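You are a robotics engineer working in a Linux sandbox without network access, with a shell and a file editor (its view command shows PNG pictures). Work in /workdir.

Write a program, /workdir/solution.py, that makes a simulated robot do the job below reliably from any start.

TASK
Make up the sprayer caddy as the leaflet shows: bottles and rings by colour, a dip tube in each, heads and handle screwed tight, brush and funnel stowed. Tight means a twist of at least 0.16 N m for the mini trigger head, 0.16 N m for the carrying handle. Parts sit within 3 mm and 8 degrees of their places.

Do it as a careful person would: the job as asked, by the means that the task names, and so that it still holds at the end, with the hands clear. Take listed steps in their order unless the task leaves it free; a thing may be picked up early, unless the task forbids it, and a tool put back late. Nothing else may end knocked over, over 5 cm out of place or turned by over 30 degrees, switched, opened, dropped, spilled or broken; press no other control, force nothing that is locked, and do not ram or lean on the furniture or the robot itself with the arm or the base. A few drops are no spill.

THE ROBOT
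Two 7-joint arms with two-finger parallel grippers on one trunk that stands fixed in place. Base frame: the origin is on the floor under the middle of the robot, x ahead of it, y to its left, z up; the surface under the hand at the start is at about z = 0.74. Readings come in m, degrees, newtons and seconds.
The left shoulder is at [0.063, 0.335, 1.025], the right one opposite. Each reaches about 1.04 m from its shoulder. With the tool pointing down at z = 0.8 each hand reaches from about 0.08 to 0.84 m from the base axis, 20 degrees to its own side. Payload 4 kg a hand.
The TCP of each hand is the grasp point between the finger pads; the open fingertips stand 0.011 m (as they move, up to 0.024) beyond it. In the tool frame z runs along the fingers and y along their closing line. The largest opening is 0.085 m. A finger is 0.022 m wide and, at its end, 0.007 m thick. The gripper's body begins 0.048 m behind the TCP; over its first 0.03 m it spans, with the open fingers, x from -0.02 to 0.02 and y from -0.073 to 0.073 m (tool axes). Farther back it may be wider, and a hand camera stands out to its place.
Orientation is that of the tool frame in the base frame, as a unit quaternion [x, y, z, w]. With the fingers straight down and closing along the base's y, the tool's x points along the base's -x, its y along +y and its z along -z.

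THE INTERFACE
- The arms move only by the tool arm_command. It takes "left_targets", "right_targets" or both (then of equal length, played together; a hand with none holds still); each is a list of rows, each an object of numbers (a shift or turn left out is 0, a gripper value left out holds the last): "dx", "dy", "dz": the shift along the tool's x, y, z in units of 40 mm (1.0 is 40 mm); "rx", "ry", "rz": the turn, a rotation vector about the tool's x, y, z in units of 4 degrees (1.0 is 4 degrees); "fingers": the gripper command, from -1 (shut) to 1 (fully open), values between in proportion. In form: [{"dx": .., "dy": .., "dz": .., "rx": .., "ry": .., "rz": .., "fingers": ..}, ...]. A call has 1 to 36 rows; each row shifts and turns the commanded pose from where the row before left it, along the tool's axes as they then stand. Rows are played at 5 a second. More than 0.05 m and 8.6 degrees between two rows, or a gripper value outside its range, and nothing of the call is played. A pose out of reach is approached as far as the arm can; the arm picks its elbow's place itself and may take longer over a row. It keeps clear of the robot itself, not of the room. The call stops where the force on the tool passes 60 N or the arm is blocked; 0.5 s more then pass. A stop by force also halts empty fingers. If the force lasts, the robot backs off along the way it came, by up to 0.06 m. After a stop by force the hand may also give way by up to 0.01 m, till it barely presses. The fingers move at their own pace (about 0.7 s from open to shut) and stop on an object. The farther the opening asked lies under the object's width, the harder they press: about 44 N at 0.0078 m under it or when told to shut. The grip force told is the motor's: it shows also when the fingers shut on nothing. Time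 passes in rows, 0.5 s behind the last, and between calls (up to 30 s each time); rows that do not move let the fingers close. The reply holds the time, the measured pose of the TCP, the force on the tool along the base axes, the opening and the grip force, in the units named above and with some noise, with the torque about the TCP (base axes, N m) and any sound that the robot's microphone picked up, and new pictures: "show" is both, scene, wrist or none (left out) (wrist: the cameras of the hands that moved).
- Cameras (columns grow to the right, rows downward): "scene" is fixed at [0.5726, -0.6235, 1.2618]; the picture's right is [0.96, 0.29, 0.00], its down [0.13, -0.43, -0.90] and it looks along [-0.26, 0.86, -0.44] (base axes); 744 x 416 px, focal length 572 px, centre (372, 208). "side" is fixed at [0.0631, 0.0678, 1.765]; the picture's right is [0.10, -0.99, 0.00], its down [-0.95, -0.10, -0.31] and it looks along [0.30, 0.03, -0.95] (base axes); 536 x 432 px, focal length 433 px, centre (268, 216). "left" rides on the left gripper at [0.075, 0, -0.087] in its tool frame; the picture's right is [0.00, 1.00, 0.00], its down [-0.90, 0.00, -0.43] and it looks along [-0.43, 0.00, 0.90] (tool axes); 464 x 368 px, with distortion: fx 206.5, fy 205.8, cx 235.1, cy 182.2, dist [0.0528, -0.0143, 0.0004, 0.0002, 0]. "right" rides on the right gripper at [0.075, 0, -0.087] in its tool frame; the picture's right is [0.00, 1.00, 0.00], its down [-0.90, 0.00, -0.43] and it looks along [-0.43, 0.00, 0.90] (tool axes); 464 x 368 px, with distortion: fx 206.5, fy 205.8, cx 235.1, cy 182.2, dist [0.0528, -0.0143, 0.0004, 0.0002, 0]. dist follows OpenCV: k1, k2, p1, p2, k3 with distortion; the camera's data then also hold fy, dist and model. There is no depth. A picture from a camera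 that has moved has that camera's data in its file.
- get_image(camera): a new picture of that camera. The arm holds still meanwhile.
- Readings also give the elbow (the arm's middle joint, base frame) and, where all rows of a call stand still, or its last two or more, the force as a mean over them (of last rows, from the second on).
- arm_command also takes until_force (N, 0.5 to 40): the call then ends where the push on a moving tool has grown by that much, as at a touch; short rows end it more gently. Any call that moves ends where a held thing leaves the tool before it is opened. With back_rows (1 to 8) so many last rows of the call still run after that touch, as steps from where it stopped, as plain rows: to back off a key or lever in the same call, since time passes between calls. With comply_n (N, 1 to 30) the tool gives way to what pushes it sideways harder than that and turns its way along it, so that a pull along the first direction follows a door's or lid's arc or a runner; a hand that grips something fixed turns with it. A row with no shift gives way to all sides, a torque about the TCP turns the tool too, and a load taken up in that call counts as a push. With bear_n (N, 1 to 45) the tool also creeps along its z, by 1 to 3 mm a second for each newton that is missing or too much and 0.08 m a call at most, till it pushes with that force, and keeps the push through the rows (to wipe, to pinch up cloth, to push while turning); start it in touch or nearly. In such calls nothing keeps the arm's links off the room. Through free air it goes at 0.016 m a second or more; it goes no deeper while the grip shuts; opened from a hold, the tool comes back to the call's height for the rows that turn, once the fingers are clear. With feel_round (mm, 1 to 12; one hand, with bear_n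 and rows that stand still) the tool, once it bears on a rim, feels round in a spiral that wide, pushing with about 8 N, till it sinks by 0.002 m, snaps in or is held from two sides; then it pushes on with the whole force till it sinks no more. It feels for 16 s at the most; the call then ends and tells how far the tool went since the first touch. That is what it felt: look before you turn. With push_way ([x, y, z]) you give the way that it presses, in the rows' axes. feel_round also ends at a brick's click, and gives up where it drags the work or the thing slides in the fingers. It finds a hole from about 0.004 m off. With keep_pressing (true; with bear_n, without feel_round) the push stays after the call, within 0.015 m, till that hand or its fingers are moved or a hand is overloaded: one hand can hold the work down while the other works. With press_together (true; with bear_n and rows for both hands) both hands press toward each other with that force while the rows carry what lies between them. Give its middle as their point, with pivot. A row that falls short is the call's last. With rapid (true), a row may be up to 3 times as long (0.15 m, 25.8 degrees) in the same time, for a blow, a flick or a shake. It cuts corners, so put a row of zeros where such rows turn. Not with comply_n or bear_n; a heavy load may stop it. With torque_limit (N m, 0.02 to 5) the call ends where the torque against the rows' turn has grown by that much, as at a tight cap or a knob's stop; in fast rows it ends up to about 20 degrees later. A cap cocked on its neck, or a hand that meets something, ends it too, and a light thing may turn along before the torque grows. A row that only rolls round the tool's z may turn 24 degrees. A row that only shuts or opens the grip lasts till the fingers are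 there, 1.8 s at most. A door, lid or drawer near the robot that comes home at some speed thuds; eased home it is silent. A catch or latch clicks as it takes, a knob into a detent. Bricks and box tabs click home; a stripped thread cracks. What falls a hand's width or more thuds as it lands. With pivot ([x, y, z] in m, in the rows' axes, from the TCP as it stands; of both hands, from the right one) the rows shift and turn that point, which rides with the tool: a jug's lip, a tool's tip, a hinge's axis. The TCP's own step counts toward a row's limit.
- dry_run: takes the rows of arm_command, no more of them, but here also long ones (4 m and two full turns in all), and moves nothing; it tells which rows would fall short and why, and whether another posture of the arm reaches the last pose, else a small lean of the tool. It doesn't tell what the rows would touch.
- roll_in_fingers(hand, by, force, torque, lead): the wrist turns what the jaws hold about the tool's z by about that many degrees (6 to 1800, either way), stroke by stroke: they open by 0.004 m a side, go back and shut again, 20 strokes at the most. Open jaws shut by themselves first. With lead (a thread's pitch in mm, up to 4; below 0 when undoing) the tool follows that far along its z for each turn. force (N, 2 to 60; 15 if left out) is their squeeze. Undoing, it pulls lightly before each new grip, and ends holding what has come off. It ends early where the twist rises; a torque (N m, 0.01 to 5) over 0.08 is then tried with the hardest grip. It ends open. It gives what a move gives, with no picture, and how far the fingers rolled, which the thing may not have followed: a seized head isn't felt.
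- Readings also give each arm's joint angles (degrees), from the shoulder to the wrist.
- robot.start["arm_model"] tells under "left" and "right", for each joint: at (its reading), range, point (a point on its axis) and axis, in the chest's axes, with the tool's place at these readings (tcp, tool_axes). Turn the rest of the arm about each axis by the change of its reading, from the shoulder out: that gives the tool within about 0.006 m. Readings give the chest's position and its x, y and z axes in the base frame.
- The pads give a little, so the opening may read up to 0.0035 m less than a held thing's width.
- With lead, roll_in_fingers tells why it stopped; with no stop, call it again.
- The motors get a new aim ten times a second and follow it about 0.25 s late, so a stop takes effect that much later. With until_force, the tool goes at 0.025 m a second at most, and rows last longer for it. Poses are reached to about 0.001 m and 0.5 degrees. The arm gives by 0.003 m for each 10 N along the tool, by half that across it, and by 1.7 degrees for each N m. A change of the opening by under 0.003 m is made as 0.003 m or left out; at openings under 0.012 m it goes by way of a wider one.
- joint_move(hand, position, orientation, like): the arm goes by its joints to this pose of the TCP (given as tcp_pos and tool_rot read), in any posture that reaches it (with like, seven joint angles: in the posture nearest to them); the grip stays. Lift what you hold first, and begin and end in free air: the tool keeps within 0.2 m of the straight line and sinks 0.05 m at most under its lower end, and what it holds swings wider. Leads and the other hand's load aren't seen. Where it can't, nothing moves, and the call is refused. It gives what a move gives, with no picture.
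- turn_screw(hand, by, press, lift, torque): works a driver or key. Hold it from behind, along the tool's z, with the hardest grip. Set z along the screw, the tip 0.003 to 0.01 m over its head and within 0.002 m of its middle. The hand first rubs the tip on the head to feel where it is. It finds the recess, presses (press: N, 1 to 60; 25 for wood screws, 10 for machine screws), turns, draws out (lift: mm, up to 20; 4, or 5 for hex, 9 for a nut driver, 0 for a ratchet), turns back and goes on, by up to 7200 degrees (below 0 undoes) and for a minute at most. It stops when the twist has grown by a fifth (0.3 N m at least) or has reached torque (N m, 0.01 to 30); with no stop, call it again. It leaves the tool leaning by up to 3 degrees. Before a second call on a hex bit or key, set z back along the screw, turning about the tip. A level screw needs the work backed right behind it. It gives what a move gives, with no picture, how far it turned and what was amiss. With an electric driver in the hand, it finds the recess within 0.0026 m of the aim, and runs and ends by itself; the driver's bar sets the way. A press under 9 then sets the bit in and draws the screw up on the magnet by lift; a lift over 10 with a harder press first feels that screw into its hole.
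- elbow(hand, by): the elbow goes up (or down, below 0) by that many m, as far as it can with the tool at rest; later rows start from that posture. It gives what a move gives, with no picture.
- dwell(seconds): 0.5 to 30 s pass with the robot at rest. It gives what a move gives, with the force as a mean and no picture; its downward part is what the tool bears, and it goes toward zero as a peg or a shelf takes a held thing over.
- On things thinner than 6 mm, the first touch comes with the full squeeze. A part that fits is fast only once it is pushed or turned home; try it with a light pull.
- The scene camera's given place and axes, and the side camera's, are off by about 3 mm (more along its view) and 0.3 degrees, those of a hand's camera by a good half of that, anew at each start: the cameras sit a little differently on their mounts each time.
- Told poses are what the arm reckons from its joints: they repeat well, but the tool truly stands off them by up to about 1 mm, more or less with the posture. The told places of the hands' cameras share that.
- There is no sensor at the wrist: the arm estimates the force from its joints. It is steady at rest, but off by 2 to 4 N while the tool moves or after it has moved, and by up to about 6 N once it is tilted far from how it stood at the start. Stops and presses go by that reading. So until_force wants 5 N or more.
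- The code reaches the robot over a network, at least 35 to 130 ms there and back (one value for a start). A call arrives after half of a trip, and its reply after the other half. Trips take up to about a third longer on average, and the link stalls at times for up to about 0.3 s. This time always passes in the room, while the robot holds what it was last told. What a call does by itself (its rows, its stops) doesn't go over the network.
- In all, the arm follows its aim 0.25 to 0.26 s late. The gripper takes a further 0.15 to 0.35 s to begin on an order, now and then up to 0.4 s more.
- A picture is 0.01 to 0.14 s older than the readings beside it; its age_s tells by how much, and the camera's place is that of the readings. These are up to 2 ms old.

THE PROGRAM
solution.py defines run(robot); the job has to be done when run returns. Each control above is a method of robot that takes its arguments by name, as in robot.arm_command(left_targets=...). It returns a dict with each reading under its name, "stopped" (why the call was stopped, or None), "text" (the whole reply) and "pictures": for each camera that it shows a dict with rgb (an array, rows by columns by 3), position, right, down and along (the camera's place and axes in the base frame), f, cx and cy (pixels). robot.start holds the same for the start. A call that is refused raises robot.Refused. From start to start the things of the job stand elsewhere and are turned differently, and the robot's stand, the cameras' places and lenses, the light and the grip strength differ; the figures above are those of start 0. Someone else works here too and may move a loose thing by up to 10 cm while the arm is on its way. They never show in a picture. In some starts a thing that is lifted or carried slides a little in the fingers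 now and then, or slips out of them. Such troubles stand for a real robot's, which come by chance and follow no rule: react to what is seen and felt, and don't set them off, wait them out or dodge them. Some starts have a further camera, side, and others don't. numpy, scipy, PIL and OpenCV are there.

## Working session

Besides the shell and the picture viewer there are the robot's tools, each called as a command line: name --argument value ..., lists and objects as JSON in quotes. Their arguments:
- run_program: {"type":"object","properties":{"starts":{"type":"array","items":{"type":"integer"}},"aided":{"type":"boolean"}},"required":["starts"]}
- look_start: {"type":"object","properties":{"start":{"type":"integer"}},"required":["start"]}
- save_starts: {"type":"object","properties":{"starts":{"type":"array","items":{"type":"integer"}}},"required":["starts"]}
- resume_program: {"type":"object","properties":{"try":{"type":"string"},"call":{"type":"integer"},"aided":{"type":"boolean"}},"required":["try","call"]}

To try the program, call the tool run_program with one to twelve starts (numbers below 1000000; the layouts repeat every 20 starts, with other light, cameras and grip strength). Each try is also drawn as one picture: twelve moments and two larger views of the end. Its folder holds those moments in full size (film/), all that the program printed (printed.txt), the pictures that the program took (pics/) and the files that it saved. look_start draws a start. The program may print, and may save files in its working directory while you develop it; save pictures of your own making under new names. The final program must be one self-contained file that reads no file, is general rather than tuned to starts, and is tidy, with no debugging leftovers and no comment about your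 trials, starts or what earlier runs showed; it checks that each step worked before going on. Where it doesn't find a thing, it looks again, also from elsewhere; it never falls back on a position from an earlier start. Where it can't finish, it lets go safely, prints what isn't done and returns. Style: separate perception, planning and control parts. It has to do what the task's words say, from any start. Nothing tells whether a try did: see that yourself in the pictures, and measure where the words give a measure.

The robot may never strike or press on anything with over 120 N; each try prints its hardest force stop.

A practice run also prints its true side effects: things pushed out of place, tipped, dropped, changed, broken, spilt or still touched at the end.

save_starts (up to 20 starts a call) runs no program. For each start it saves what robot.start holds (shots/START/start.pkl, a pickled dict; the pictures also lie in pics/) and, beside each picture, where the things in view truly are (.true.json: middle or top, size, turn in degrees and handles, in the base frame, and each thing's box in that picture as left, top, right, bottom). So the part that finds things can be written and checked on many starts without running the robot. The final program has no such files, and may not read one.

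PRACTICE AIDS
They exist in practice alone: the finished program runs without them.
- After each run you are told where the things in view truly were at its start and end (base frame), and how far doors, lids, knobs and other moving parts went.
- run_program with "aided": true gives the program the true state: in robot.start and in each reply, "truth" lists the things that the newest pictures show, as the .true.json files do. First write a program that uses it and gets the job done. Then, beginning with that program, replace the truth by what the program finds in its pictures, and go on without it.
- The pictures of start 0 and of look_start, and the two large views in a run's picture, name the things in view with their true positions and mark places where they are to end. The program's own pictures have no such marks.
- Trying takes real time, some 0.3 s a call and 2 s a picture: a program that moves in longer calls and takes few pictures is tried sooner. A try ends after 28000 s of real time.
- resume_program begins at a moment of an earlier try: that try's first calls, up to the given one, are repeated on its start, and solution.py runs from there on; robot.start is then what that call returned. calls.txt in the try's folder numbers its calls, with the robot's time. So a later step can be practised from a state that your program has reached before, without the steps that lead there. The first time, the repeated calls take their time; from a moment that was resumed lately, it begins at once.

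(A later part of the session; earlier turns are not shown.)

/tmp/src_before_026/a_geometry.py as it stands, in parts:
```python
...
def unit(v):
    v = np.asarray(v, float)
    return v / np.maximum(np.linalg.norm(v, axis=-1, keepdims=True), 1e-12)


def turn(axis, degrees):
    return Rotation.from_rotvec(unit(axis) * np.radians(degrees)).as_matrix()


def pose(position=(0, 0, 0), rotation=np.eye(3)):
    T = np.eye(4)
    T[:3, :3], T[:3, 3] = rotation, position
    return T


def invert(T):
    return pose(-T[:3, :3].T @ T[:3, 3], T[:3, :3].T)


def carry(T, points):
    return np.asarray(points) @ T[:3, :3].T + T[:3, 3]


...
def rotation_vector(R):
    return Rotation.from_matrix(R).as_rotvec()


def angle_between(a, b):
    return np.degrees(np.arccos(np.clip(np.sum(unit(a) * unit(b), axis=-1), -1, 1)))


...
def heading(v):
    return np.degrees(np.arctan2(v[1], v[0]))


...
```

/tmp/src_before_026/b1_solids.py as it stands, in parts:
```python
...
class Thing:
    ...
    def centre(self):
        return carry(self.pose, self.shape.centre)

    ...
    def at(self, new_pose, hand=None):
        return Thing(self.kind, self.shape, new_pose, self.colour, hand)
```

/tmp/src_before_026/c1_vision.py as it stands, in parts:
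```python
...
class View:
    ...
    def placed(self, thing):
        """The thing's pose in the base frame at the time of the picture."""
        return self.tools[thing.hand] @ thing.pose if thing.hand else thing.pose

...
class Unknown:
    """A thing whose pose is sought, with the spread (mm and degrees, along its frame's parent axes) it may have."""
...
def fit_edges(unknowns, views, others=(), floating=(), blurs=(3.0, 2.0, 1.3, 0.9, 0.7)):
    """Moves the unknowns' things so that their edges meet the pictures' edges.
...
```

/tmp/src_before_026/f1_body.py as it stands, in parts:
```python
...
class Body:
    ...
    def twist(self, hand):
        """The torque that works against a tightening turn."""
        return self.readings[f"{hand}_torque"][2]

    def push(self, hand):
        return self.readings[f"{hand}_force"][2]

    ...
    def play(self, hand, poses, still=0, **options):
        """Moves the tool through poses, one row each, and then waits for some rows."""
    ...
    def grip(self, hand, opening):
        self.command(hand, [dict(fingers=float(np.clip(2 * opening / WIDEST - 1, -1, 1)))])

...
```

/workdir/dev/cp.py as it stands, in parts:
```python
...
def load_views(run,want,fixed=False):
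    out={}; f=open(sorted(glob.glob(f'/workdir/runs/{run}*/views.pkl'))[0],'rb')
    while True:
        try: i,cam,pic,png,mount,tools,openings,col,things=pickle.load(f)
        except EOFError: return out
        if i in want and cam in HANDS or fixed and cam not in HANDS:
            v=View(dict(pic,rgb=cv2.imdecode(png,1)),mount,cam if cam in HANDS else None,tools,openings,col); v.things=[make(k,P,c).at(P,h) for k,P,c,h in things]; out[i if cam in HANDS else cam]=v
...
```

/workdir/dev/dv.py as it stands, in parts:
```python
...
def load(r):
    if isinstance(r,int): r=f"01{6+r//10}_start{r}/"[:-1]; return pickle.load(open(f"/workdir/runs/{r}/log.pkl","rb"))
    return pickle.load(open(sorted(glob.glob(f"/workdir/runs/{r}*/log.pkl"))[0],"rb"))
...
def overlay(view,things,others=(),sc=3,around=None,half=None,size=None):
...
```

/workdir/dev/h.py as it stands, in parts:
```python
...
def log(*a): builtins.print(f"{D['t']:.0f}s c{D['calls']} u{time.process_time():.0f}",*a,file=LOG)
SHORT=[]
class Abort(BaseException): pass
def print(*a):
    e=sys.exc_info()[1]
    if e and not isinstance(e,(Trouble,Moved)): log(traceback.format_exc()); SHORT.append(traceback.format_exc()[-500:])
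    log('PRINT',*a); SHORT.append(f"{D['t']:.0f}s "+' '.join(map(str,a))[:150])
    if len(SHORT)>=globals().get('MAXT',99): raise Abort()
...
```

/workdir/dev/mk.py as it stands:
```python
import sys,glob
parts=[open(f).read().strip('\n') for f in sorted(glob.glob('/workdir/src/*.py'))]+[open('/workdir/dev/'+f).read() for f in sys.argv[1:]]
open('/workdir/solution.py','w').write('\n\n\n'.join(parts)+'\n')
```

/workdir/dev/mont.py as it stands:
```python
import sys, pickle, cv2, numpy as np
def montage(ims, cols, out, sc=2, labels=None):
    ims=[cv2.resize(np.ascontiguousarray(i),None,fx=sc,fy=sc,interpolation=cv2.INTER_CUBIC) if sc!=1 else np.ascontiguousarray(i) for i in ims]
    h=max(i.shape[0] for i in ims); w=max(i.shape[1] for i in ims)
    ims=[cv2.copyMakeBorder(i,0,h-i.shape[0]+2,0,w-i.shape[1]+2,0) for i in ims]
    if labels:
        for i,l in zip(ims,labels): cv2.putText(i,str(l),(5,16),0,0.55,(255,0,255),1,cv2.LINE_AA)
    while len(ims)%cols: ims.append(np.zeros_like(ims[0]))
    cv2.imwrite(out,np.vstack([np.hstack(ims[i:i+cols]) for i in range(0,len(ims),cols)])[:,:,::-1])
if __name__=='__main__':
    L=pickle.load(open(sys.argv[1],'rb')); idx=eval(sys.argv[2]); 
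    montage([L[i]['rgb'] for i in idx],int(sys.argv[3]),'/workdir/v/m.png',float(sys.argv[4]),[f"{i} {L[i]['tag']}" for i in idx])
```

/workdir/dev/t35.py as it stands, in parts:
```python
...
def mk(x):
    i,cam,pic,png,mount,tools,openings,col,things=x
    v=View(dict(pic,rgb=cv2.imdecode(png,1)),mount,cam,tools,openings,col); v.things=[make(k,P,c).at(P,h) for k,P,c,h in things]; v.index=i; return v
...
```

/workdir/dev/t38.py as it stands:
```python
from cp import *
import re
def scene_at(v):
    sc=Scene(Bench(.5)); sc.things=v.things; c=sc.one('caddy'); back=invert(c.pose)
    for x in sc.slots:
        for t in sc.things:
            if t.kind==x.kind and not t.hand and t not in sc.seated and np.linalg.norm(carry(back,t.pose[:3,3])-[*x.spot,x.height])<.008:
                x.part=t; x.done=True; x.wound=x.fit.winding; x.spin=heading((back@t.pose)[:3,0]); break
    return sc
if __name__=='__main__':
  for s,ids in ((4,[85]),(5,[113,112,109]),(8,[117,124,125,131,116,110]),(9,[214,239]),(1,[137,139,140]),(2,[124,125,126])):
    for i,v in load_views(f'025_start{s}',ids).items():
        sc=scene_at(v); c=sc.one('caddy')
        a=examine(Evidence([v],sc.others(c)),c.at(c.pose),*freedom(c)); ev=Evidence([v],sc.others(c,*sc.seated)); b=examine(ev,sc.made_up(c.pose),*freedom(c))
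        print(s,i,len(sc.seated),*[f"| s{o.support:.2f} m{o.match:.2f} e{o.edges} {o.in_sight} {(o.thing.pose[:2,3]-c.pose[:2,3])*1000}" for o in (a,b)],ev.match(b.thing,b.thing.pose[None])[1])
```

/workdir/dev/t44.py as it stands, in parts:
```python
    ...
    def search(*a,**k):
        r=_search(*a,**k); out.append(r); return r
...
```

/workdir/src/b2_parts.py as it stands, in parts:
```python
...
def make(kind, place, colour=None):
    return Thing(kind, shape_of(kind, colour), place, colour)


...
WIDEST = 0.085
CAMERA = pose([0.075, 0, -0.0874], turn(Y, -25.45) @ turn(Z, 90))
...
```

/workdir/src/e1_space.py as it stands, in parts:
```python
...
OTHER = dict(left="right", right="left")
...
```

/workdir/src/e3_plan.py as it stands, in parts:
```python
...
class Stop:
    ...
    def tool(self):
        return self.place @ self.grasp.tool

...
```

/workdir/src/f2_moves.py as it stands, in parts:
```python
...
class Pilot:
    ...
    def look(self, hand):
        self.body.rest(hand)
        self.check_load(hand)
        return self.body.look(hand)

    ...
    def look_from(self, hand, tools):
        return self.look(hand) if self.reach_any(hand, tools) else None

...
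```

```bash
cd /workdir; cat dev/tights.py; python3 dev/tights.py 026 9 | cut -c1-190; python3 - <<'E'
import re,glob,numpy as np
A=[];F=[]
for f in sorted(glob.glob('/workdir/runs/02[56]*/log.txt')):
    cur=[];prev=''
    for l in open(f):
        if "'torque_limit'" in l: prev=l
        m=re.search(r'wind (\S+) twist (\S+)',l)
        if m:
            if prev: cur.append((float(m.group(1)),float(m.group(2)),'stopped' in prev)); prev=''
        if ' tight ' in l:
            if cur: A+=[c[1] for c in cur if not c[2]]; F.append(cur[0][1])
            if any(c[2] for c in cur) or abs(cur[0][1])>.2: print(f.split('/')[3],l.split()[0],cur)
            cur=[]
A=np.array(A);F=np.array(F);print(len(A),A.mean(),A.std(),np.sort(A)[:8],np.sort(A)[-8:],F.mean(),F.std())
E
```

```text
import re,sys,glob
import numpy as np
for f in sorted(glob.glob(f'/workdir/runs/{sys.argv[1]}*/log.txt')):
    W=[];pend=None;hand='';last=None
    for l in open(f):
        if ' FIT ' in l: W=[]; hand=re.search(r' (left|right) tilt',l).group(1)[0]; pocket=l.split('FIT ')[1].split()[3] if 'pocket' in l else ''
        m=re.search(r'wind ([\d.]+) twist (\S+) w(\S+)',l)
        if m: W.append(tuple(map(float,m.groups())))
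        if ' tight ' in l:
            kind=l.split(' tight ')[1].split()[0]; whole=720 if kind=='head' else 1080
            idle=np.median([w[1] for w in W if w[0]<whole-58]); E=[w for w in W if w[0]>whole-35][-int(sys.argv[2]) if len(sys.argv)>2 else -14:]
            pend=f"{f.split('/')[3][9:]}{hand} {kind[:2]}{pocket[:1]} i{idle:.2f} "+' '.join(f"{w[0]-whole:.0f}:{(w[1]-idle)*100:.0f}"+(f"/{(w[2]-W[0][2])*1e4:.0f}" if w[2]-W[0][2]>.00015 else '') for w in E)
        if pend and 'recheck caddy' in l:
            m=re.search(r'caddy (\w+) m\S+ s(\S+) d\[(.*?)\] r\[(.*?)\]( truth-est \[(.*?)\])?',l); print(pend,'=> r',m.group(4).split()[2],'s',m.group(2),(m.group(6) or '').split()[:2] if float(m.group(2))<.5 else ''); pend=None
10r heg i0.07 -30:-1 -20:8 -10:19 -7:32 -3:42/3 1:50/3 => r 0.1 s 0.74 
10l heb i0.03 -30:11 -20:2 -11:11 -7:19/3 -3:36/3 1:50/3 => r -0.2 s 0.70 
10r ha i-0.01 -30:4 -21:13 -10:18 -7:24 -3:49 1:67/3 => r -0.3 s 0.64 
11l heg i-0.09 -11:9 -7:7 -3:8 1:2 5:14 9:25 13:25 17:31/4 21:33/4 => r 0.3 s 0.88 
11l her i-0.02 -30:-2 -20:-7 -10:6 -6:13 -3:13 1:20 5:35 9:44 13:33/4 => r -5.7 s 0.80 
11l heb i-0.07 -2:1 2:13 6:8 10:11 14:19 18:19 21:31 26:38/4 29:44/4 => r -0.2 s 0.78 
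11l hey i-0.05 -2:4 2:4 6:2 9:10 14:8 17:13/4 21:17/4 25:34/4 29:36/4 => r -0.1 s 0.76 
11l ha i-0.04 -30:4 -20:5 -11:20 -7:24 -3:35 1:60/4 => r -0.6 s 0.77 
12l heg i0.07 -30:15 -20:9 -10:20 -7:35/4 -3:46/4 => r -0. s 0.83 
12r hey i0.01 280:-3 290:-9 300:6 310:-6 320:-6 329:-2 339:30/4 343:52/4 347:62/8 => r -0.2 s 0.78 
12r her i-0.07 -6:9 -2:7 2:-2 6:14 10:23 14:30 18:32 21:35 26:42/4 => r -0.2 s 0.82 
12r heb i0.01 2:4 5:8 9:17 13:22/4 17:20/4 21:21/4 25:32/4 29:18/4 33:41/4 => r -2.5 s 0.85 
12r ha i-0.07 -30:5 -20:8 -10:16 -6:28 -3:38 1:77/4 => r -0.6 s 0.78 
13l heg i-0.18 -16:11 -6:16 -2:4 2:28 6:23 10:19 14:26 18:40 21:32/5 => r -0.2 s 0.82 
13l hey i-0.05 9:8 13:19 17:5 21:24 25:40 29:18 33:19 37:38/5 40:47/5 => r -5. s 0.84 
13r her i-0.16 -6:12 -2:8 2:24 5:20 10:9 13:22 17:31 21:36 25:43 => r -0.1 s 0.80 
13r heb i-0.05 1:29 5:11 9:0 13:9 17:20 21:11/5 25:14/5 29:34/5 32:45/5 => r -0. s 0.91 
13r ha i-0.12 -30:0 -20:6 -10:23 -7:30 -2:40 2:24 4:112/5 => r -3.1 s 0.76 
14l her i-0.06 -30:9 -20:11 -11:17 -7:28 -3:43 1:22/6 5:34/6 => r -6.4 s 0.73 
14l heb i-0.01 -6:-2 -2:5 2:10 6:7 10:11 13:21 17:29/6 21:23/6 25:33/6 => r -0.3 s 0.65 
14l heg i0.00 -30:4 -20:5 -10:15 -6:17 -3:29/6 1:51/6 => r -0.2 s 0.80 
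14l hey i-0.01 -2:-3 2:1 5:11 9:10 13:14 17:10 21:24 25:33/6 29:46/6 => r -0. s 0.70 
14r ha i0.05 -30:4 -20:19 -16:16 -7:23 -3:20 -0:80/6 => r -0.6 s 0.61 
15l heg i-0.01 -30:-4 -20:2 -11:25 -7:37 -3:38 0:48/3 => r -0. s 0.84 
15l hey i0.07 -30:-8 -20:-8 -10:2 -6:26 -3:34 1:50/3 => r -0.2 s 0.73 
15r her i0.00 -3:8 1:13 5:15 9:15 13:15 17:15 21:33 25:37 28:27/3 => r 0.1 s 0.77 
15l heb i-0.04 -6:0 -2:7 2:10 6:15 10:16 14:26 18:31 21:36 26:39/3 => r -0.1 s 0.69 
15r ha i0.02 -30:6 -20:8 -10:21 -6:26 -2:22 1:87 => r -0.3 s 0.77 
16l heg i0.10 2:-3 6:-3 10:-1 13:8 17:10/3 21:17/3 25:22/3 29:29/3 33:33/9 => r -0.2 s 0.76 
16l hey i0.04 -7:10 -2:7 2:9 5:16 9:16/3 14:12/3 17:25/3 21:30/3 25:34/3 => r -0.1 s 0.78 
16l her i0.06 2:15 6:18 10:21 14:22 17:30 21:22/3 25:28/3 29:21/3 33:30/3 => r -2.9 s 0.71 
16l heb i0.02 -20:-12 -11:1 -6:5 -2:9 1:7 5:12/3 9:23/3 13:26/3 17:32/3 => r -0.2 s 0.64 
16l ha i0.05 -30:-5 -20:14 -10:20 -6:21 -2:26 1:47/3 5:60/15 => r -2.4 s 0.59 
17r heg i0.00 254:-5 264:-5 274:0 284:-1 294:-10 304:1 313:25 317:41 321:49/4 => r -0.1 s 0.61 
17l hey i-0.13 -2:-1 2:-2 6:-2 10:6 14:7 17:14 21:22 25:30/4 29:46/4 => r -0.1 s 0.77 
17l her i-0.22 -3:34 1:24 5:18 9:27 13:17 17:27 21:32 25:36 29:40/4 => r -1.3 s 0.81 
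18r heg i-0.04 -30:12 -20:10 -11:30/4 -7:34/4 -3:38/8 => r 0. s 0.75 
18l hey i0.19 -30:-5 -20:-2 -11:0/4 -7:14/4 -3:32/4 1:42/11 => r -0.4 s 0.73 
18l her i0.12 -30:-22 -20:-7 -10:-12 -6:15 -3:53/4 1:38/4 => r -1.6 s 0.81 
18l heb i0.06 -6:-4 -2:-1 2:20 6:10 10:2/4 14:9/4 18:32/4 21:24/4 25:32/11 => r -0.4 s 0.73 
18r ha i0.02 -30:6 -20:10 -10:8 -6:21 -3:20 1:28/4 5:65/15 => r -2.3 s 0.70 
19r heg i-0.07  => r 0.1 s 0.73 
19l hey i0.11 -30:-3 -20:7 -10:22 -7:32 -3:44 1:50 => r -0.1 s 0.75 
19l her i0.08 5:9 9:3 13:8 17:9 21:29 25:36 29:34 33:33 36:42/7 => r -5.7 s 0.78 
19l heb i-0.03 -30:7 -20:10 -11:31 -7:42 -3:54 => r 0.1 s 0.69 
19l ha i0.05 -30:5 -20:5 -10:3 -7:1 -3:31 0:80/7 => r -0.5 s 0.75 
025_start0 1587s [(40.2, 0.2, False), (289.8, 0.23, False), (309.9, 0.3, False), (489.9, 0.1, False), (637.8, 0.04, True), (847.3, 0.12, False), (1020.0, 0.05, False)]
025_start1 744s [(39.9, 0.21, False), (290.0, 0.22, False), (339.9, 0.16, False), (520.1, 0.12, False), (660.0, 0.06, False)]
025_start1 948s [(39.8, 0.22, False), (289.6, 0.2, False), (329.7, 0.05, False), (509.4, -0.03, False), (659.8, 0.15, False)]
025_start1 1222s [(39.8, 0.24, False), (239.9, 0.24, False), (419.7, 0.27, False), (599.7, 0.16, False), (660.0, 0.15, False)]
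025_start1 1443s [(40.0, 0.27, False), (290.0, 0.26, False), (319.9, 0.21, False), (499.9, 0.25, False), (679.9, 0.28, False), (859.9, 0.25, False), (1019.8, 0.24, False)]
025_start4 1563s [(40.1, 0.31, False), (290.2, 0.35, False), (330.1, 0.28, False), (509.9, 0.26, False), (689.5, 0.0, False), (869.3, 0.26, False), (1019.7, 0.15, False)]
025_start6 781s [(40.0, 0.08, False), (290.1, -0.06, False), (340.0, 0.12, False), (344.7, -0.04, True), (518.8, 0.06, False), (660.2, -0.06, False)]
025_start7 1424s [(39.9, 0.22, False), (210.1, 0.06, False), (390.0, 0.08, False), (569.6, 0.2, False), (660.0, 0.13, False)]
025_start9 1166s [(39.8, 0.22, False), (290.1, 0.3, False), (329.9, 0.07, False), (509.7, 0.29, False), (659.9, 0.2, False)]
025_start9 1614s [(39.7, 0.26, False), (289.7, 0.19, False), (329.4, 0.12, False), (509.3, 0.23, False), (660.1, 0.28, False)]
026_start18 1398s [(39.7, 0.1, False), (229.6, 0.05, False), (326.2, 0.04, True), (419.8, -0.13, False), (599.8, -0.02, False), (660.1, 0.1, False)]
026_start19 646s [(39.7, -0.38, False), (44.0, 0.09, True)]
026_start19 764s [(39.8, 0.23, False), (210.2, 0.11, False), (390.1, 0.08, False), (569.7, 0.17, False), (660.2, -0.02, False)]
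502 0.036573705179282864 0.11462312029860632 [-0.38 -0.31 -0.3  -0.27 -0.26 -0.26 -0.26 -0.25] [0.28 0.28 0.29 0.3  0.3  0.31 0.33 0.35] 0.04516129032258065 0.11503728150460388
```

```bash
cd /workdir; grep -n "FIT head\| in: head" runs/026_start11/log.txt | cut -c1-150; awk '{t=$1+0} t>=835 && t<=850' runs/026_start11/log.txt | cut -c1-170; ls runs/026_start11/cp; cat dev/dv.py | head -40
cat > dev/x1.py <<'E'
def setup(j):
    f=open(f'/workdir/runs/{RESUME[0]}/views.pkl','rb')
    while True:
        i,cam,pic,png,mount,tools,openings,col,things=pickle.load(f)
        if i==VIEW: break
    sc=j.scene; sc.things=[make(k,P,c).at(P,h) for k,P,c,h in things]
    head=[t for t in sc.things if t.hand][0]; hand=head.hand; other=OTHER[hand]
    target=carry(j.body.tool(hand),head.pose[:3,3])
    j.body.look(hand)
    j.body.grip(other,WIDEST)
    base=heading(j.body.tool(hand)[:3,1]); n=0
    for az in (0,180,30,210,-30,150,60,240,-60,120,90,270):
        tools=[]
        for d in (.17,.2,.24):
            for el in (15,25,35):
                back=turn(Z,base+az)@turn(Y,-el)@X
                for roll in (0,180,45,-45,90,-90):
                    z=-back; x=unit(np.cross(z,Z)); R=np.array([x,np.cross(z,x),z]).T@turn(Z,roll)
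                    tools.append(pose(target+.01*Z+d*back,R)@invert(CAMERA))
        v=j.pilot.look_from(other,tools); log('az',az,v is not None); n+=v is not None
        if n>=3: break
    for still in (2,10):
        M=[]
        for k in range(14): j.body.play(other,[],still=still); M.append([j.body.twist(other),j.body.push(other)])
        SHORT.append(f'still {still} {np.std(M,axis=0)}')
    raise Abort()
E
cat > dev/cfg.py <<'E'
RESUME=('026_start14',395); VIEW=95; MAXT=30; ONLY=lambda x: True
exec(open('/workdir/dev/x1.py').read())
E
python3 dev/mk.py h.py
```

```text
632:632s c421 u57 FIT head at the green pocket left tilt 0 w18 at [0.519  0.0596 0.8946] cost 0.00 open 0.032 rise 0.025
682:684s c454 u57  in: head True calls 26 d[ 0.4 -1.3  0.2] r[0.4 0.1 0.3] seat [0.5205 0.0604 0.842 ]
814:823s c531 u62 FIT head at the yellow pocket right tilt 2 w18 at [0.5171 0.1573 0.8947] cost 0.12 open 0.032 rise 0.025
892:892s c587 u65  in: head False calls 42 d[ 0.8  1.3 33.5] r[-0.2  0.1 -0. ] seat [0.5208 0.1588 0.842 ]
897:895s c590 u65 FIT head at the yellow pocket right tilt 11 w18 at [0.5245 0.1529 0.8921] cost 0.28 open 0.032 rise 0.025
970:966s c644 u66  in: head False calls 42 d[-1.7 -0.5 30. ] r[-0.1 -0.2  0. ] seat [0.5211 0.1592 0.842 ]
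1005:1014s c669 u67 FIT head at the red pocket left tilt 1 w18 at [0.6212 0.0594 0.8955] cost 0.00 open 0.032 rise 0.025
1042:1055s c694 u68  in: head True calls 17 d[ 0.3 -0.1  4.3] r[-0.   0.   0.1] seat [0.6208 0.0605 0.842 ]
1160:1204s c764 u71 FIT head at the blue pocket left tilt 1 w18 at [0.6304 0.1608 0.8949] cost 0.09 open 0.032 rise 0.025
1175:1218s c773 u72  in: head True calls 2 d[0.4 0.3 0.4] r[ 0.2  0.1 -0. ] seat [0.6319 0.1598 0.842 ]
1281:1332s c829 u74 FIT head at the yellow pocket left tilt 1 w18 at [0.5309 0.1703 0.8957] cost 0.12 open 0.032 rise 0.025
1297:1347s c840 u74  in: head True calls 2 d[-0.4  0.3  1. ] r[ 0.1 -0.1 -0. ] seat [0.5339 0.1679 0.842 ]
836s c537 u62    . arm_c r 2 {'until_force': 12.0} [0.5204 0.1588 0.9217] F [-1.4, 0.6, 0.7] Mz 0.23 w 0.0181 33.8 q [ 46  56  -2  40   2  82 148]
836s c538 u62    . arm_c r 2  [0.5203 0.1588 0.9222] F [-2.0, 0.9, 1.0] Mz 0.22 w 0.0181 33.7 q [ 46  56  -2  40   2  82 148]
836s c539 u63  recheck caddy True m-0.07 s0.72 d[0.  0.2 0. ] r[0. 0. 0.] truth-est [-1.5 -0.  -1.7] tilt 0 v102 
836s c539 u63  load head m-0.00 s0.75 d[ 0.7 -0.4 -1.1] r[-0.   4.4 -0.3] [ 0.7 -0.4 52.3]  v102 SLID px2.2 ov119
836s c539 u63  aim [0.5207 0.1588 0.842 ] d[0.9 0.6 0. ] r[0. 0. 0.] ov120
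838s c540 u63    . arm_c r 1 {'until_force': 12.0} [0.5178 0.1585 0.9192] F [-0.7, 1.0, -0.5] Mz 0.01 w 0.0181 33.9 q [ 47  54  -1  45   4  78 147]
839s c541 u63    . arm_c r 2  [0.5178 0.1585 0.9191] F [-0.4, 0.6, -0.9] Mz 0.0 w 0.0181 33.6 q [ 47  54  -1  45   4  78 147]
839s c542 u63  recheck caddy True m-0.04 s0.71 d[ 0.1 -0.1  0. ] r[-0. -0.  0.] truth-est [-1.6  0.  -1.7] tilt 0 v103 
839s c542 u64  load head m0.05 s0.73 d[ 1.8 -0.1 -1.7] r[-0.3  6.1  0.1] [ 2.5 -0.5 50.6]  v103 SLID px2.4 ov121
839s c542 u64  aim [0.5208 0.1589 0.842 ] d[1.  0.7 0. ] r[0. 0. 0.] ov122
841s c543 u64    . arm_c r 1 {'until_force': 12.0} [0.5146 0.1576 0.9172] F [0.0, 1.7, 0.7] Mz 0.06 w 0.0181 34.2 q [ 50  49   0  56   6  67 144]
842s c544 u64    . arm_c r 2  [0.5144 0.1578 0.917 ] F [0.0, 1.6, 0.7] Mz 0.06 w 0.0181 33.8 q [ 50  49   0  56   6  67 144]
842s c545 u64  recheck caddy True m-0.02 s0.72 d[ 0. -0.  0.] r[-0. -0.  0.] truth-est [-1.6  0.  -1.7] tilt 0 v104 
842s c545 u64  load head m-0.24 s0.69 d[-0.2  0.4 -0. ] r[-0.1  0.2 -0.1] [ 2.3 -0.1 50.6]  v104  px0.6 ov123
842s c545 u65  aim [0.5208 0.1588 0.842 ] d[1.  0.6 0. ] r[0. 0. 0.] ov124
843s c546 u65    . arm_c r 1 {'until_force': 12.0} [0.513  0.1583 0.9138] F [-0.8, 1.4, 1.7] Mz 0.06 w 0.0181 34.0 q [ 50  49   0  57   7  66 144]
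843s c546 u65     . off [-0.8  0.9 -0.3]
846s c547 u65    . arm_c r 22 {'until_force': 7.0} [0.5143 0.1579 0.9035] F [-1.5, 0.0, 2.8] Mz 0.12 w 0.0181 34.2 q [ 50  49   0  58   7  64 143] stopped in row 13 (righ
846s c547 u65     . off [ 0.5  0.5 19.4]
847s c548 u65    . arm_c r 1  [0.5143 0.1577 0.9059] F [-1.0, -1.0, -0.9] Mz 0.13 w 0.0181 34.1 q [ 50  49   0  58   7  65 143]
848s c549 u65    . arm_c r 1 {'until_force': 12.0} [0.5132 0.1568 0.9058] F [-0.2, 1.7, 0.3] Mz 0.05 w 0.0181 33.6 q [ 50  49   0  58   7  65 143]
850s c550 u65    . arm_c r 18 {'until_force': 7.0} [0.513  0.1572 0.9036] F [-1.2, 0.8, 1.1] Mz 0.06 w 0.0181 33.3 q [ 50  49   0  58   7  64 143] stopped in row 7 (right
850s c550 u65     . off [-0.1  0.1 19.5]
850s c551 u65    . arm_c r 1  [0.5129 0.1571 0.9056] F [0.2, 0.2, -1.1] Mz 0.05 w 0.0181 33.7 q [ 50  49   0  58   7  65 143]
1018.pkl
1050.pkl
133.pkl
170.pkl
199.pkl
226.pkl
253.pkl
281.pkl
309.pkl
336.pkl
363.pkl
390.pkl
40.pkl
493.pkl
68.pkl
732.pkl
814.pkl
886.pkl
96.pkl
987.pkl
"""development helpers for perception"""
import os; os.environ["OMP_NUM_THREADS"]=os.environ["OPENBLAS_NUM_THREADS"]="1"
import sys,pickle,glob,time,os
sys.path.insert(0,'/workdir/dev')
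for f in [f[9:] for f in sorted(glob.glob('/workdir/src/*.py'))]: exec(compile(open('/workdir/'+f).read(),'/workdir/'+f,'exec'))
from mont import montage
np.set_printoptions(precision=3,suppress=True,linewidth=170)
def load(r):
    if isinstance(r,int): r=f"01{6+r//10}_start{r}/"[:-1]; return pickle.load(open(f"/workdir/runs/{r}/log.pkl","rb"))
    return pickle.load(open(sorted(glob.glob(f"/workdir/runs/{r}*/log.pkl"))[0],"rb"))
def mkview(p,mount=None):
    st=p['state']; tools={h:pose(st[h+'_tcp_pos'],Rotation.from_quat(st[h+'_tool_rot']).as_matrix()) for h in('left','right')}
    return View(p,np.eye(4) if mount is None else mount,p['cam'] if p['cam'] in tools else None,tools,{h:st[h+'_opening'] for h in tools})
def overlay(view,things,others=(),sc=3,around=None,half=None,size=None):
    im=cv2.resize(view.rgb,None,fx=sc,fy=sc,interpolation=cv2.INTER_CUBIC); allp=[]
    for t in things:
        _,px,_,_,_=visible_edges(view,t,list(things)+list(others),step=1.5); allp.append(px)
        for u in px: cv2.circle(im,tuple(np.round(((u+.5)*sc-.5)*16).astype(int)),10,(255,0,255),-1,cv2.LINE_AA,4)
    if around is not None:
        c,d=view.project(np.array(around)); r=half*view.focal[0]/d*sc; c=(c+.5)*sc-.5; k=size/(2*r)
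        im=cv2.warpAffine(im,np.array([[k,0,size/2-k*c[0]],[0,k,size/2-k*c[1]]]),(size,size),flags=cv2.INTER_AREA if k<1 else cv2.INTER_LINEAR)
    return im
def closeup(view,thing,others=(),size=300,pad=1.15):
    c=carry(view.placed(thing),thing.shape.centre); half=thing.shape.radius*pad
    d=view.project(c)[1]; sc=max(1,min(8,int(np.ceil(size/(2*half*view.focal[0]/max(d,.02))))))
    return overlay(view,[thing],others,sc,c,half,size)
def truths(L):
    T={}
    for p in L:
        t=p['start'].get('truth') if p['tag']=='start' else p.get('truth')
        t=(t['things'] if isinstance(t,dict) else t) or []
        for k in t: T[(k['name'],tuple(k['centre']))]=k
    return list(T.values())
def calib(views):
    h=views[0].hand
    th=Thing('fingers',pads_shape(views[0].openings[h]),np.eye(4),hand=h)
    u=Unknown(th,2.0,0.02,pivot=[0.075,0,-0.087]); fit_edges([u],views,blurs=(4,3,2,1.3,.9,.7))
    C=invert(views[0].tools[h])@views[0].pose
    return invert(C)@invert(th.pose)@C,u
def true_things(L):
```

resume_program --try "026_start14" --call 442 --aided true

```text
start 14: the program ran to its end; ended at 739 s after 39 calls; force stops 0; side effects: cd head1 is still touched; picture: runs/027_start14/film.png
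truly, at the start (base frame, m): sprayer caddy middle [0.552, 0.109, 0.765], turned -85.0 degrees; blue square bottle middle [0.442, 0.415, 0.79], turned -118.0 degrees; blue neck ring middle [0.397, 0.144, 0.744], turned 82.0 degrees; dip tube middle [0.571, -0.215, 0.799], turned 89.0 degrees; red square bottle middle [0.402, 0.232, 0.79], turned 61.0 degrees; red neck ring middle [0.31, 0.273, 0.744], turned 119.0 degrees; dip tube middle [0.535, -0.214, 0.799], turned 89.0 degrees; yellow square bottle middle [0.508, 0.253, 0.79], turned 168.0 degrees; yellow neck ring middle [0.368, 0.0, 0.744], turned 84.0 degrees; dip tube middle [0.499, -0.213, 0.799], turned 89.0 degrees; green square bottle middle [0.592, 0.351, 0.79], turned 54.0 degrees; green neck ring middle [0.313, 0.137, 0.744], turned -112.0 degrees; dip tube middle [0.463, -0.213, 0.799], turned 89.0 degrees; neck brush middle [0.423, -0.212, 0.798], turned 89.0 degrees; mini funnel middle [0.384, -0.151, 0.772], turned -152.0 degrees; mini trigger head middle [0.676, -0.067, 0.752], turned -77.0 degrees
truly, at the end (base frame, m): sprayer caddy middle [0.552, 0.108, 0.765], turned -85.0 degrees; blue square bottle middle [0.598, 0.162, 0.796], turned -175.0 degrees; blue neck ring middle [0.598, 0.162, 0.828], turned 60.0 degrees; dip tube middle [0.599, 0.161, 0.812], turned 77.0 degrees; red square bottle middle [0.606, 0.063, 0.796], turned 95.0 degrees; red neck ring middle [0.605, 0.062, 0.828], turned 87.0 degrees; dip tube middle [0.606, 0.063, 0.812], turned 96.0 degrees; yellow square bottle middle [0.498, 0.153, 0.796], turned -175.0 degrees; yellow neck ring middle [0.498, 0.153, 0.828], turned 116.0 degrees; dip tube middle [0.5, 0.153, 0.812], turned 100.0 degrees; green square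 bottle middle [0.506, 0.054, 0.796], turned 5.0 degrees; green neck ring middle [0.506, 0.054, 0.828], turned -128.0 degrees; dip tube middle [0.507, 0.053, 0.812], turned 65.0 degrees; neck brush middle [0.423, -0.212, 0.798], turned 89.0 degrees; mini funnel middle [0.384, -0.151, 0.772], turned -152.0 degrees; mini trigger head middle [0.676, -0.067, 0.752], turned -77.0 degrees
still 2 [0.0098 0.0821]
still 10 [0.008  0.0742] 
sim 739 cpu 3 real 876 calls 434 mem 100
```

```bash
cd /workdir; grep " az " runs/027_start14/log.txt; cat > dev/t45.py <<'E'
from cp import *
from t38 import scene_at
run=sys.argv[1]; V=load_views(run,range(1,9)); ims=[]
for i,v in V.items():
    sc=scene_at(v); head=[t for t in sc.things if t.hand][0]; c=carry(v.placed(head),[0,0,0])
    stack=[t for t in sc.things if not t.hand and t.kind in('bottle','ring','tube') and np.linalg.norm(t.centre[:2]-c[:2])<.02]
    p0=head.pose.copy(); s0=[t.pose.copy() for t in stack]
    U=[Unknown(head,3,6)]+[Unknown(t,(2,2,1.5),(.01,.01,1.5)) for t in stack]
    fit_edges(U,[v],sc.things,blurs=(4,3,2,1.3,.9,.7))
    W=v.placed(head)
    print(i,v.hand,'head',(head.pose[:3,3]*1000).round(1),'was',(p0[:3,3]*1000).round(1),'dr',np.degrees(rotation_vector(head.pose[:3,:3]@p0[:3,:3].T)).round(1),'s',[round(u.support,2) for u in U],'world',(W[:3,3]*1000).round(1),'tilt',angle_between(W[:3,2],Z).round(1),*[(t.kind,(t.pose[:3,3]*1000).round(1)) for t in stack], 'look',v.pose[:3,2].round(2))
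    ims.append(np.vstack([overlay(v,[],[],8,c+[0,0,.01],.045,420),overlay(v,[head]+stack,sc.things,8,c+[0,0,.01],.045,420)]))
cv2.imwrite('/workdir/v/m.png',np.hstack(ims)[...,::-1])
E
cd dev; python3 t45.py 027_start14
```

```text
683s c400 u1 az 0 True
683s c400 u2 az 180 False
686s c403 u2 az 30 True
686s c403 u2 az 210 False
690s c406 u3 az -30 True
1 right head [-0.1 -0.2 51.9] was [ 0.7 -0.8 51.2] dr [ 0.3 -4.9  0.4] s [np.float64(0.75), np.float64(0.67), np.float64(0.78), 0.0] world [506.7  52.7 848.3] tilt 5.4 ('bottle', array([506.3,  52.5, 744. ])) ('ring', array([505.1,  53.4, 824. ])) ('tube', array([504.8,  52.7, 762.6])) look [ 0.53 -0.13 -0.84]
2 left head [-2.2 -0.  51.6] was [ 0.7 -0.8 51.2] dr [ 1.4 -8.1  3.3] s [np.float64(0.73), np.float64(0.72), np.float64(0.85), np.float64(0.62)] world [508.7  51.9 848.8] tilt 8.7 ('bottle', array([507. ,  51.1, 745.2])) ('ring', array([506.6,  52.2, 823.3])) ('tube', array([503.3,  53.5, 762. ])) look [-0.18 -0.95 -0.26]
3 left head [-3.8 -2.1 52.2] was [ 0.7 -0.8 51.2] dr [ 2.2 -8.5 -1.5] s [np.float64(0.69), np.float64(0.78), np.float64(0.76), np.float64(0.58)] world [509.9  49.6 848.5] tilt 9.2 ('bottle', array([507.9,  53.2, 746.3])) ('ring', array([507.9,  52.9, 823.6])) ('tube', array([502.5,  55.6, 757.5])) look [ 0.32 -0.91 -0.26]
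4 left head [-2.3  1.6 52.1] was [ 0.7 -0.8 51.2] dr [ -1.8 -10.    3.1] s [np.float64(0.71), np.float64(0.77), np.float64(0.82), np.float64(0.91)] world [509.2  53.5 848.3] tilt 10.6 ('bottle', array([504.9,  51.6, 745.5])) ('ring', array([505.1,  52.2, 823.5])) ('tube', array([505.4,  53. , 761.6])) look [-0.63 -0.73 -0.26]
```

View /workdir/v/m.png

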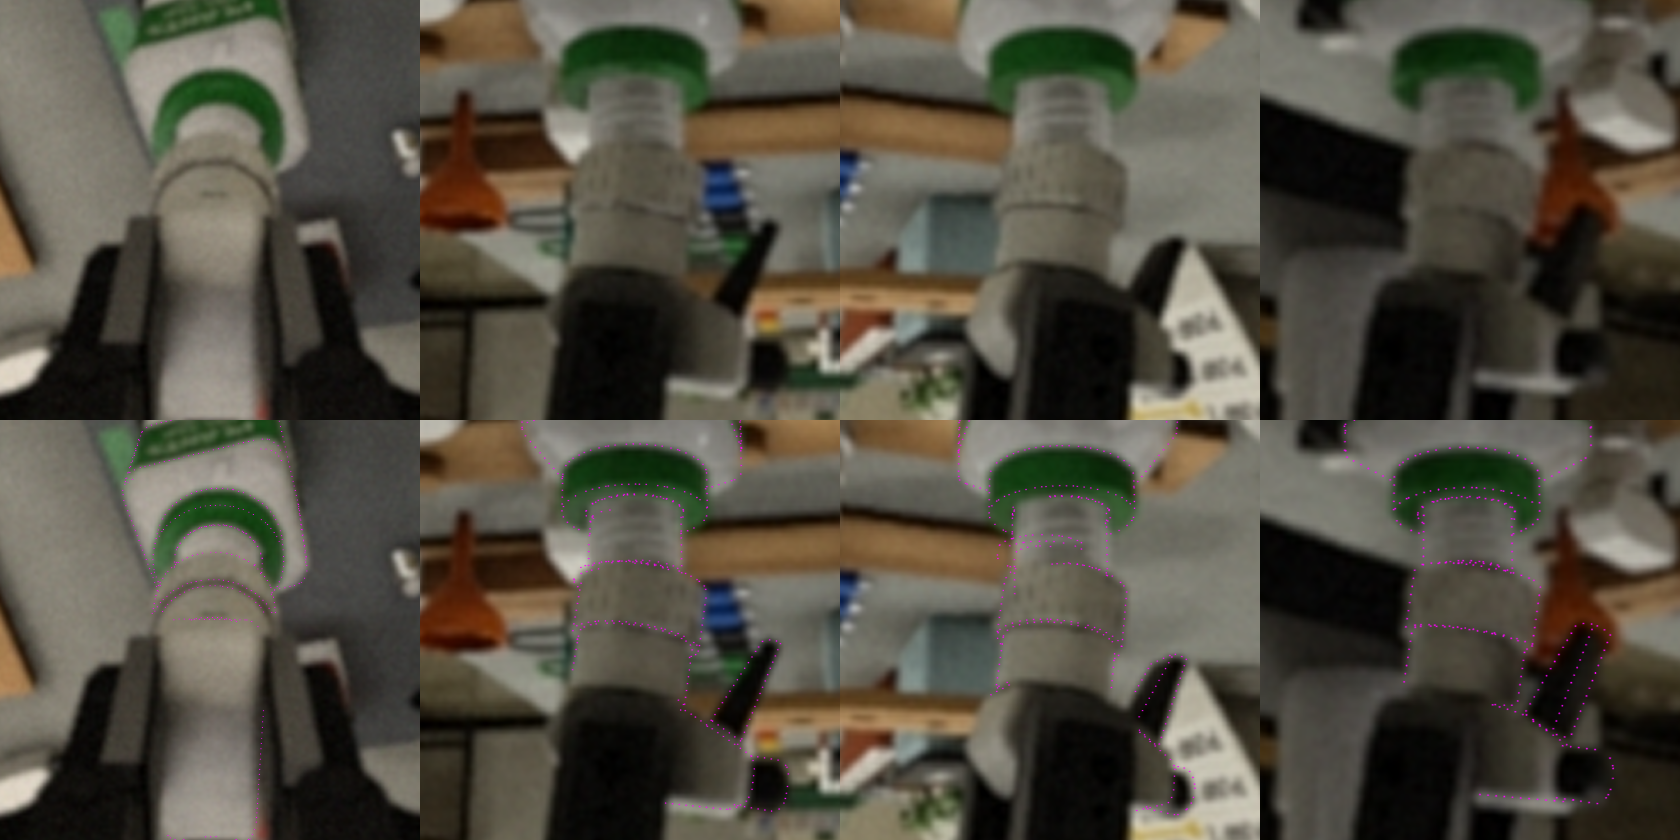

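```bash
cd /workdir; cat src/b1_solids.py; cat > dev/t46.py <<'E'
from cp import *
import re
out=[]
for f in sorted(glob.glob('/workdir/runs/02[56]*/log.txt')):
    run=f.split('/')[3]; groups=[]; cur=None
    for l in open(f):
        if ' TAKE head' in l: cur=dict(run=run,how='stand' if ' tilt 0 w18' in l and 'rise 0.0' in l else 'other',views=[],taps=[]); groups.append(cur)
        elif ' HANDOVER head' in l: cur=dict(run=run,how='over',views=[],taps=[]); groups.append(cur)
        elif ' TAKE ' in l: cur=None
        elif cur and ' load head' in l: cur['views'].append(int(re.search(r' v(\d+)',l).group(1)))
        elif cur and ' in: head' in l: cur['taps'].append((int(re.search(r'calls (\d+)',l).group(1))+1)//3)
    want={i for g in groups for i in g['views']}; raw={}; fp=open(f.replace('log.txt','views.pkl'),'rb')
    while True:
        try: x=pickle.load(fp)
        except EOFError: break
        if x[0] in want: raw[x[0]]=x
    for g in groups:
        if g['views'] and g['views'][0] in raw:
            P=[p for k,p,c,h in raw[g['views'][0]][-1] if h][0]
            if P[2,2]<-.95: g['first']=P; g['raw']=[raw[i] for i in g['views'] if i in raw]; out.append(g)
pickle.dump(out,open('/workdir/dev/heads26.pkl','wb'))
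for flip in (1,-1):
    for how in ('stand','over'):
        G=[g for g in out if np.sign(g['first'][0,0])==flip and g['how']==how]; print('nozzle',['','to camera','away'][flip],how,len(G),[g['taps'] for g in G])
E
cd dev; python3 t46.py
```

```text
# ======================================================================================
# Part models: every thing is a union of convex solids, each with a tone (its look)
# ======================================================================================

def box(xs, ys, zs):
    return np.array(list(itertools.product(xs, ys, zs)), float)


def lathe(*profile, sides=24):
    """Circles (radius, height) round the z axis."""
    angles = (np.arange(sides) + 0.5) * 2 * np.pi / sides
    return np.vstack([np.c_[1.004 * r * np.cos(angles), 1.004 * r * np.sin(angles), np.full(sides, z)]
                      for r, z in profile])


def slab(half_x, half_y, corner, *heights):
    """Rectangles with round corners."""
    angles = np.radians(np.linspace(0, 90, 4))
    quarter = np.c_[half_x - corner + corner * np.cos(angles), half_y - corner + corner * np.sin(angles)]
    return np.array([(sx * x, sy * y, z) for x, y in quarter for sx in (-1, 1) for sy in (-1, 1) for z in heights])


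def mirrored(*corners):
    """Corners (x, y, z) together with their images at -y."""
    return np.vstack([corners, np.array(corners) * [1, -1, 1]])


def rounded(points, radius):
    """The solid that a ball sweeps while its centre stays within the points."""
    ball = unit([v for v in itertools.product((-1, 0, 1), repeat=3) if any(v)])
    return (np.asarray(points, float)[:, None] + radius * ball).reshape(-1, 3)


def spread_directions(count):
    z = 1 - (2 * np.arange(count) + 1) / count
    angles = np.arange(count) * np.pi * (3 - np.sqrt(5))
    return np.c_[np.sqrt(1 - z * z) * np.cos(angles), np.sqrt(1 - z * z) * np.sin(angles), z]


class Solid:
    """The convex hull of points given in millimetres."""

    def __init__(self, points, tone=None):
        self.hull = ConvexHull(np.asarray(points, float) * MM)
        self.tone = tone
        self.corners = self.hull.points[self.hull.vertices]
        _, first = np.unique(np.round(self.hull.equations, 5) + 0.0, axis=0, return_index=True)
        self.planes = self.hull.equations[first]

    def edges(self):
        """Rows of: both ends and the normals of both faces."""
        hull = self.hull
        face, side = np.nonzero(hull.neighbors > np.arange(len(hull.neighbors))[:, None])
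        ends = [hull.points[hull.simplices[face, (side + k) % 3]] for k in (1, 2)]
        normals = [hull.equations[face, :3], hull.equations[hull.neighbors[face, side], :3]]
        return np.stack(ends + normals, axis=1)[angle_between(*normals) > 0.5]

    def scatter(self, spacing):
        """Evenly spread surface points, their normals and the area that each stands for."""
        triangles = self.hull.points[self.hull.simplices]
        areas = np.linalg.norm(np.cross(*(triangles[:, 1:] - triangles[:, :1]).transpose(1, 0, 2)), axis=1) / 2
        count = max(12, int(areas.sum() / spacing ** 2))
        random = np.random.default_rng(0)
        faces = random.choice(len(areas), 12 * count, p=areas / areas.sum())
        points = np.einsum("nk,nkj->nj", random.dirichlet(np.ones(3), len(faces)), triangles[faces])
        chosen, nearest = [], np.ones(len(points))
        for _ in range(count):
            chosen.append(np.argmax(nearest))
            nearest = np.minimum(nearest, np.linalg.norm(points - points[chosen[-1]], axis=1))
        return points[chosen], self.hull.equations[faces[chosen], :3], np.full(count, areas.sum() / count)


class Shape:
    """Solids in one frame. Marks are skins and openings that are seen but do not count as matter."""

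    SIGHTS = spread_directions(160)

    def __init__(self, solids, marks=(), spacing=5.0):
        self.solids, self.faces, self.spacing = list(solids), list(solids) + list(marks), spacing * MM
        self.corners = np.vstack([solid.corners for solid in self.solids])
        self.low, self.high = self.corners.min(axis=0), self.corners.max(axis=0)
        self.centre = (self.low + self.high) / 2
        self.radius = np.linalg.norm(self.corners - self.centre, axis=1).max()
        self.planes = np.vstack([solid.planes for solid in self.solids])
        self.firsts = np.cumsum([0] + [len(solid.planes) for solid in self.solids[:-1]])

    def distance(self, points):
        """A lower bound of the distance to the shape; negative inside."""
        heights = points @ self.planes[:, :3].T + self.planes[:, 3]
        return np.maximum.reduceat(heights, self.firsts, axis=1).min(axis=1)

    def hides(self, eyes, points, slack=0.35 * MM):
        """Whether the shape, made thinner by the slack, lies between the eyes and the points."""
        at_point = points @ self.planes[:, :3].T + self.planes[:, 3] + slack
        at_eye = np.atleast_2d(eyes) @ self.planes[:, :3].T + self.planes[:, 3] + slack
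        with np.errstate(divide="ignore", invalid="ignore"):
            crossing = at_eye / (at_eye - at_point)
        enter = np.where(at_eye > 0, np.where(at_point > 0, 2.0, crossing), 0.0)
        leave = np.where((at_eye <= 0) & (at_point > 0), crossing, 1.0)
        return (np.maximum.reduceat(enter, self.firsts, axis=1)
                < np.minimum.reduceat(leave, self.firsts, axis=1)).any(axis=1)

    @cached_property
    def edges(self):
        """All edges, the face that each belongs to and whether it is a sharp one."""
        lists = [face.edges() for face in self.faces]
        edges = np.vstack(lists)
        owners = np.repeat(np.arange(len(lists)), [len(rows) for rows in lists])
        return edges, owners, angle_between(edges[:, 2], edges[:, 3]) > 55

    @cached_property
    def skin(self):
        """For each tone: points, and the area that each shows to each direction of sight.

        Points with a negative area lie just outside the outline, where the tone should have ended.
        """
        surfaces = {}
        for face in self.faces:
            points, normals, areas = face.scatter(self.spacing)
            keep = np.full(len(points), face.tone is not None)
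            for other in self.faces:
                if other is not face:
                    keep &= (points @ other.planes[:, :3].T + other.planes[:, 3]).max(axis=1) > 1e-6
            if keep.any():
                surfaces.setdefault(face.tone, []).append(np.c_[points, normals, areas][keep])
        skin = {}
        for tone, rows in surfaces.items():
            rows = np.vstack(rows)
            count = min(len(rows), int(20 + 100 / len(surfaces)))
            rows = rows[np.searchsorted(np.cumsum(rows[:, 6]), (np.arange(count) + 0.5) * rows[:, 6].sum() / count)]
            points, normals = rows[:, :3], rows[:, 3:6]
            shown = np.array([np.maximum(normals @ sight, 0) * ~self.hides(points + sight, points) for sight in self.SIGHTS])
            halo = points[::2] + normals[::2] * (1.5 * MM + 0.08 * self.radius)
            beside = np.array([~self.hides(halo + sight, halo - sight, -1 * MM) for sight in self.SIGHTS])
            beside = beside * (shown.sum(axis=1) / (beside.sum(axis=1) + 3))[:, None]
            used = beside.any(axis=0) & (tone not in ("pale", "milky"))
            skin[tone] = np.vstack([points, halo[used]]), np.hstack([shown, -beside[:, used]]) / shown.sum(axis=1).max()
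        return skin

    @cached_property
    def probes(self):
        """Points along the edges, dense enough to stand for the shape when it is checked against others."""
        edges = np.vstack([solid.edges() for solid in self.solids])
        points = np.vstack([np.linspace(start, end, 2 + int(np.linalg.norm(end - start) / (4 * MM)))
                            for start, end in edges[:, :2]])
        points = np.vstack([self.corners, points[self.distance(points) > -0.2 * MM]])
        return points[np.unique(np.round(points / (2.5 * MM)), axis=0, return_index=True)[1]]

    def nearest(self, points, limit):
        """The distance to the nearest of the points, or the limit if that is less."""
        reach = max(limit, 0)
        points = points[np.all((points > self.low - reach) & (points < self.high + reach), axis=1)]
        return min(limit, self.distance(points).min()) if len(points) else limit


@dataclass(eq=False)
class Thing:
    """A shape at a pose: in the base frame or, while a hand holds it, in that hand's tool frame."""
    kind: str
    shape: Shape
    pose: np.ndarray
    colour: str = None
    hand: str = None

    @property
    def centre(self):
        return carry(self.pose, self.shape.centre)

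    @property
    def lowest(self):
        return carry(self.pose, self.shape.corners)[:, 2].min()

    @property
    def name(self):
        return f"{self.colour} {self.kind}" if self.colour else self.kind

    def at(self, new_pose, hand=None):
        return Thing(self.kind, self.shape, new_pose, self.colour, hand)


nozzle to camera stand 0 []
nozzle to camera over 0 []
nozzle away stand 27 [[3], [13, 13], [1], [1], [1], [1], [1], [5], [2], [4], [2], [1], [13, 13], [1], [6], [1], [1], [1], [14, 14], [1], [14, 14], [8], [14], [1], [1], [1], [1]]
nozzle away over 55 [[1], [1], [1], [2], [3], [2], [1], [1], [8], [1], [4], [1], [2], [4], [1], [1], [1], [13, 7], [1], [1], [1], [1], [3], [4], [2], [5], [1], [2], [8], [9], [14, 14], [1], [2], [10], [1], [1], [1], [5], [14, 14], [1], [2], [1], [1], [6], [7], [2], [1], [1], [2], [1], [1], [3], [14, 7], [1], [1]]
```

```bash
cd /workdir; cat > dev/t47.py <<'E'
from cp import *
from t35 import mk
G=pickle.load(open('/workdir/dev/heads26.pkl','rb'))
ims=[]
for g in G:
    if g['how']!='stand' or g['taps']!=[1]: continue
    v=mk(g['raw'][-1]); part=[t for t in v.things if t.hand][0]; part=part.at(g['first'],part.hand)
    c=carry(v.placed(part),[-.008,0,.014]); raw=v.rgb; v.rgb=np.clip(raw/np.percentile(raw[120:200,215:255],90)*230,0,255).astype(np.uint8)
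    ims.append(np.vstack([overlay(v,[],[],8,c,.026,300),overlay(v,[part],v.things,8,c,.026,300)]))
print(len(ims),part.pose)
ims=ims[:12]
cv2.imwrite('/workdir/v/m.png',np.vstack([np.hstack(ims[:6]),np.hstack(ims[6:12])])[...,::-1])
E
cd dev; python3 t47.py
```

```text
15 [[-1.    -0.002  0.003 -0.   ]
 [-0.002  1.     0.003  0.   ]
 [-0.003  0.003 -1.     0.053]
 [ 0.     0.     0.     1.   ]]
```

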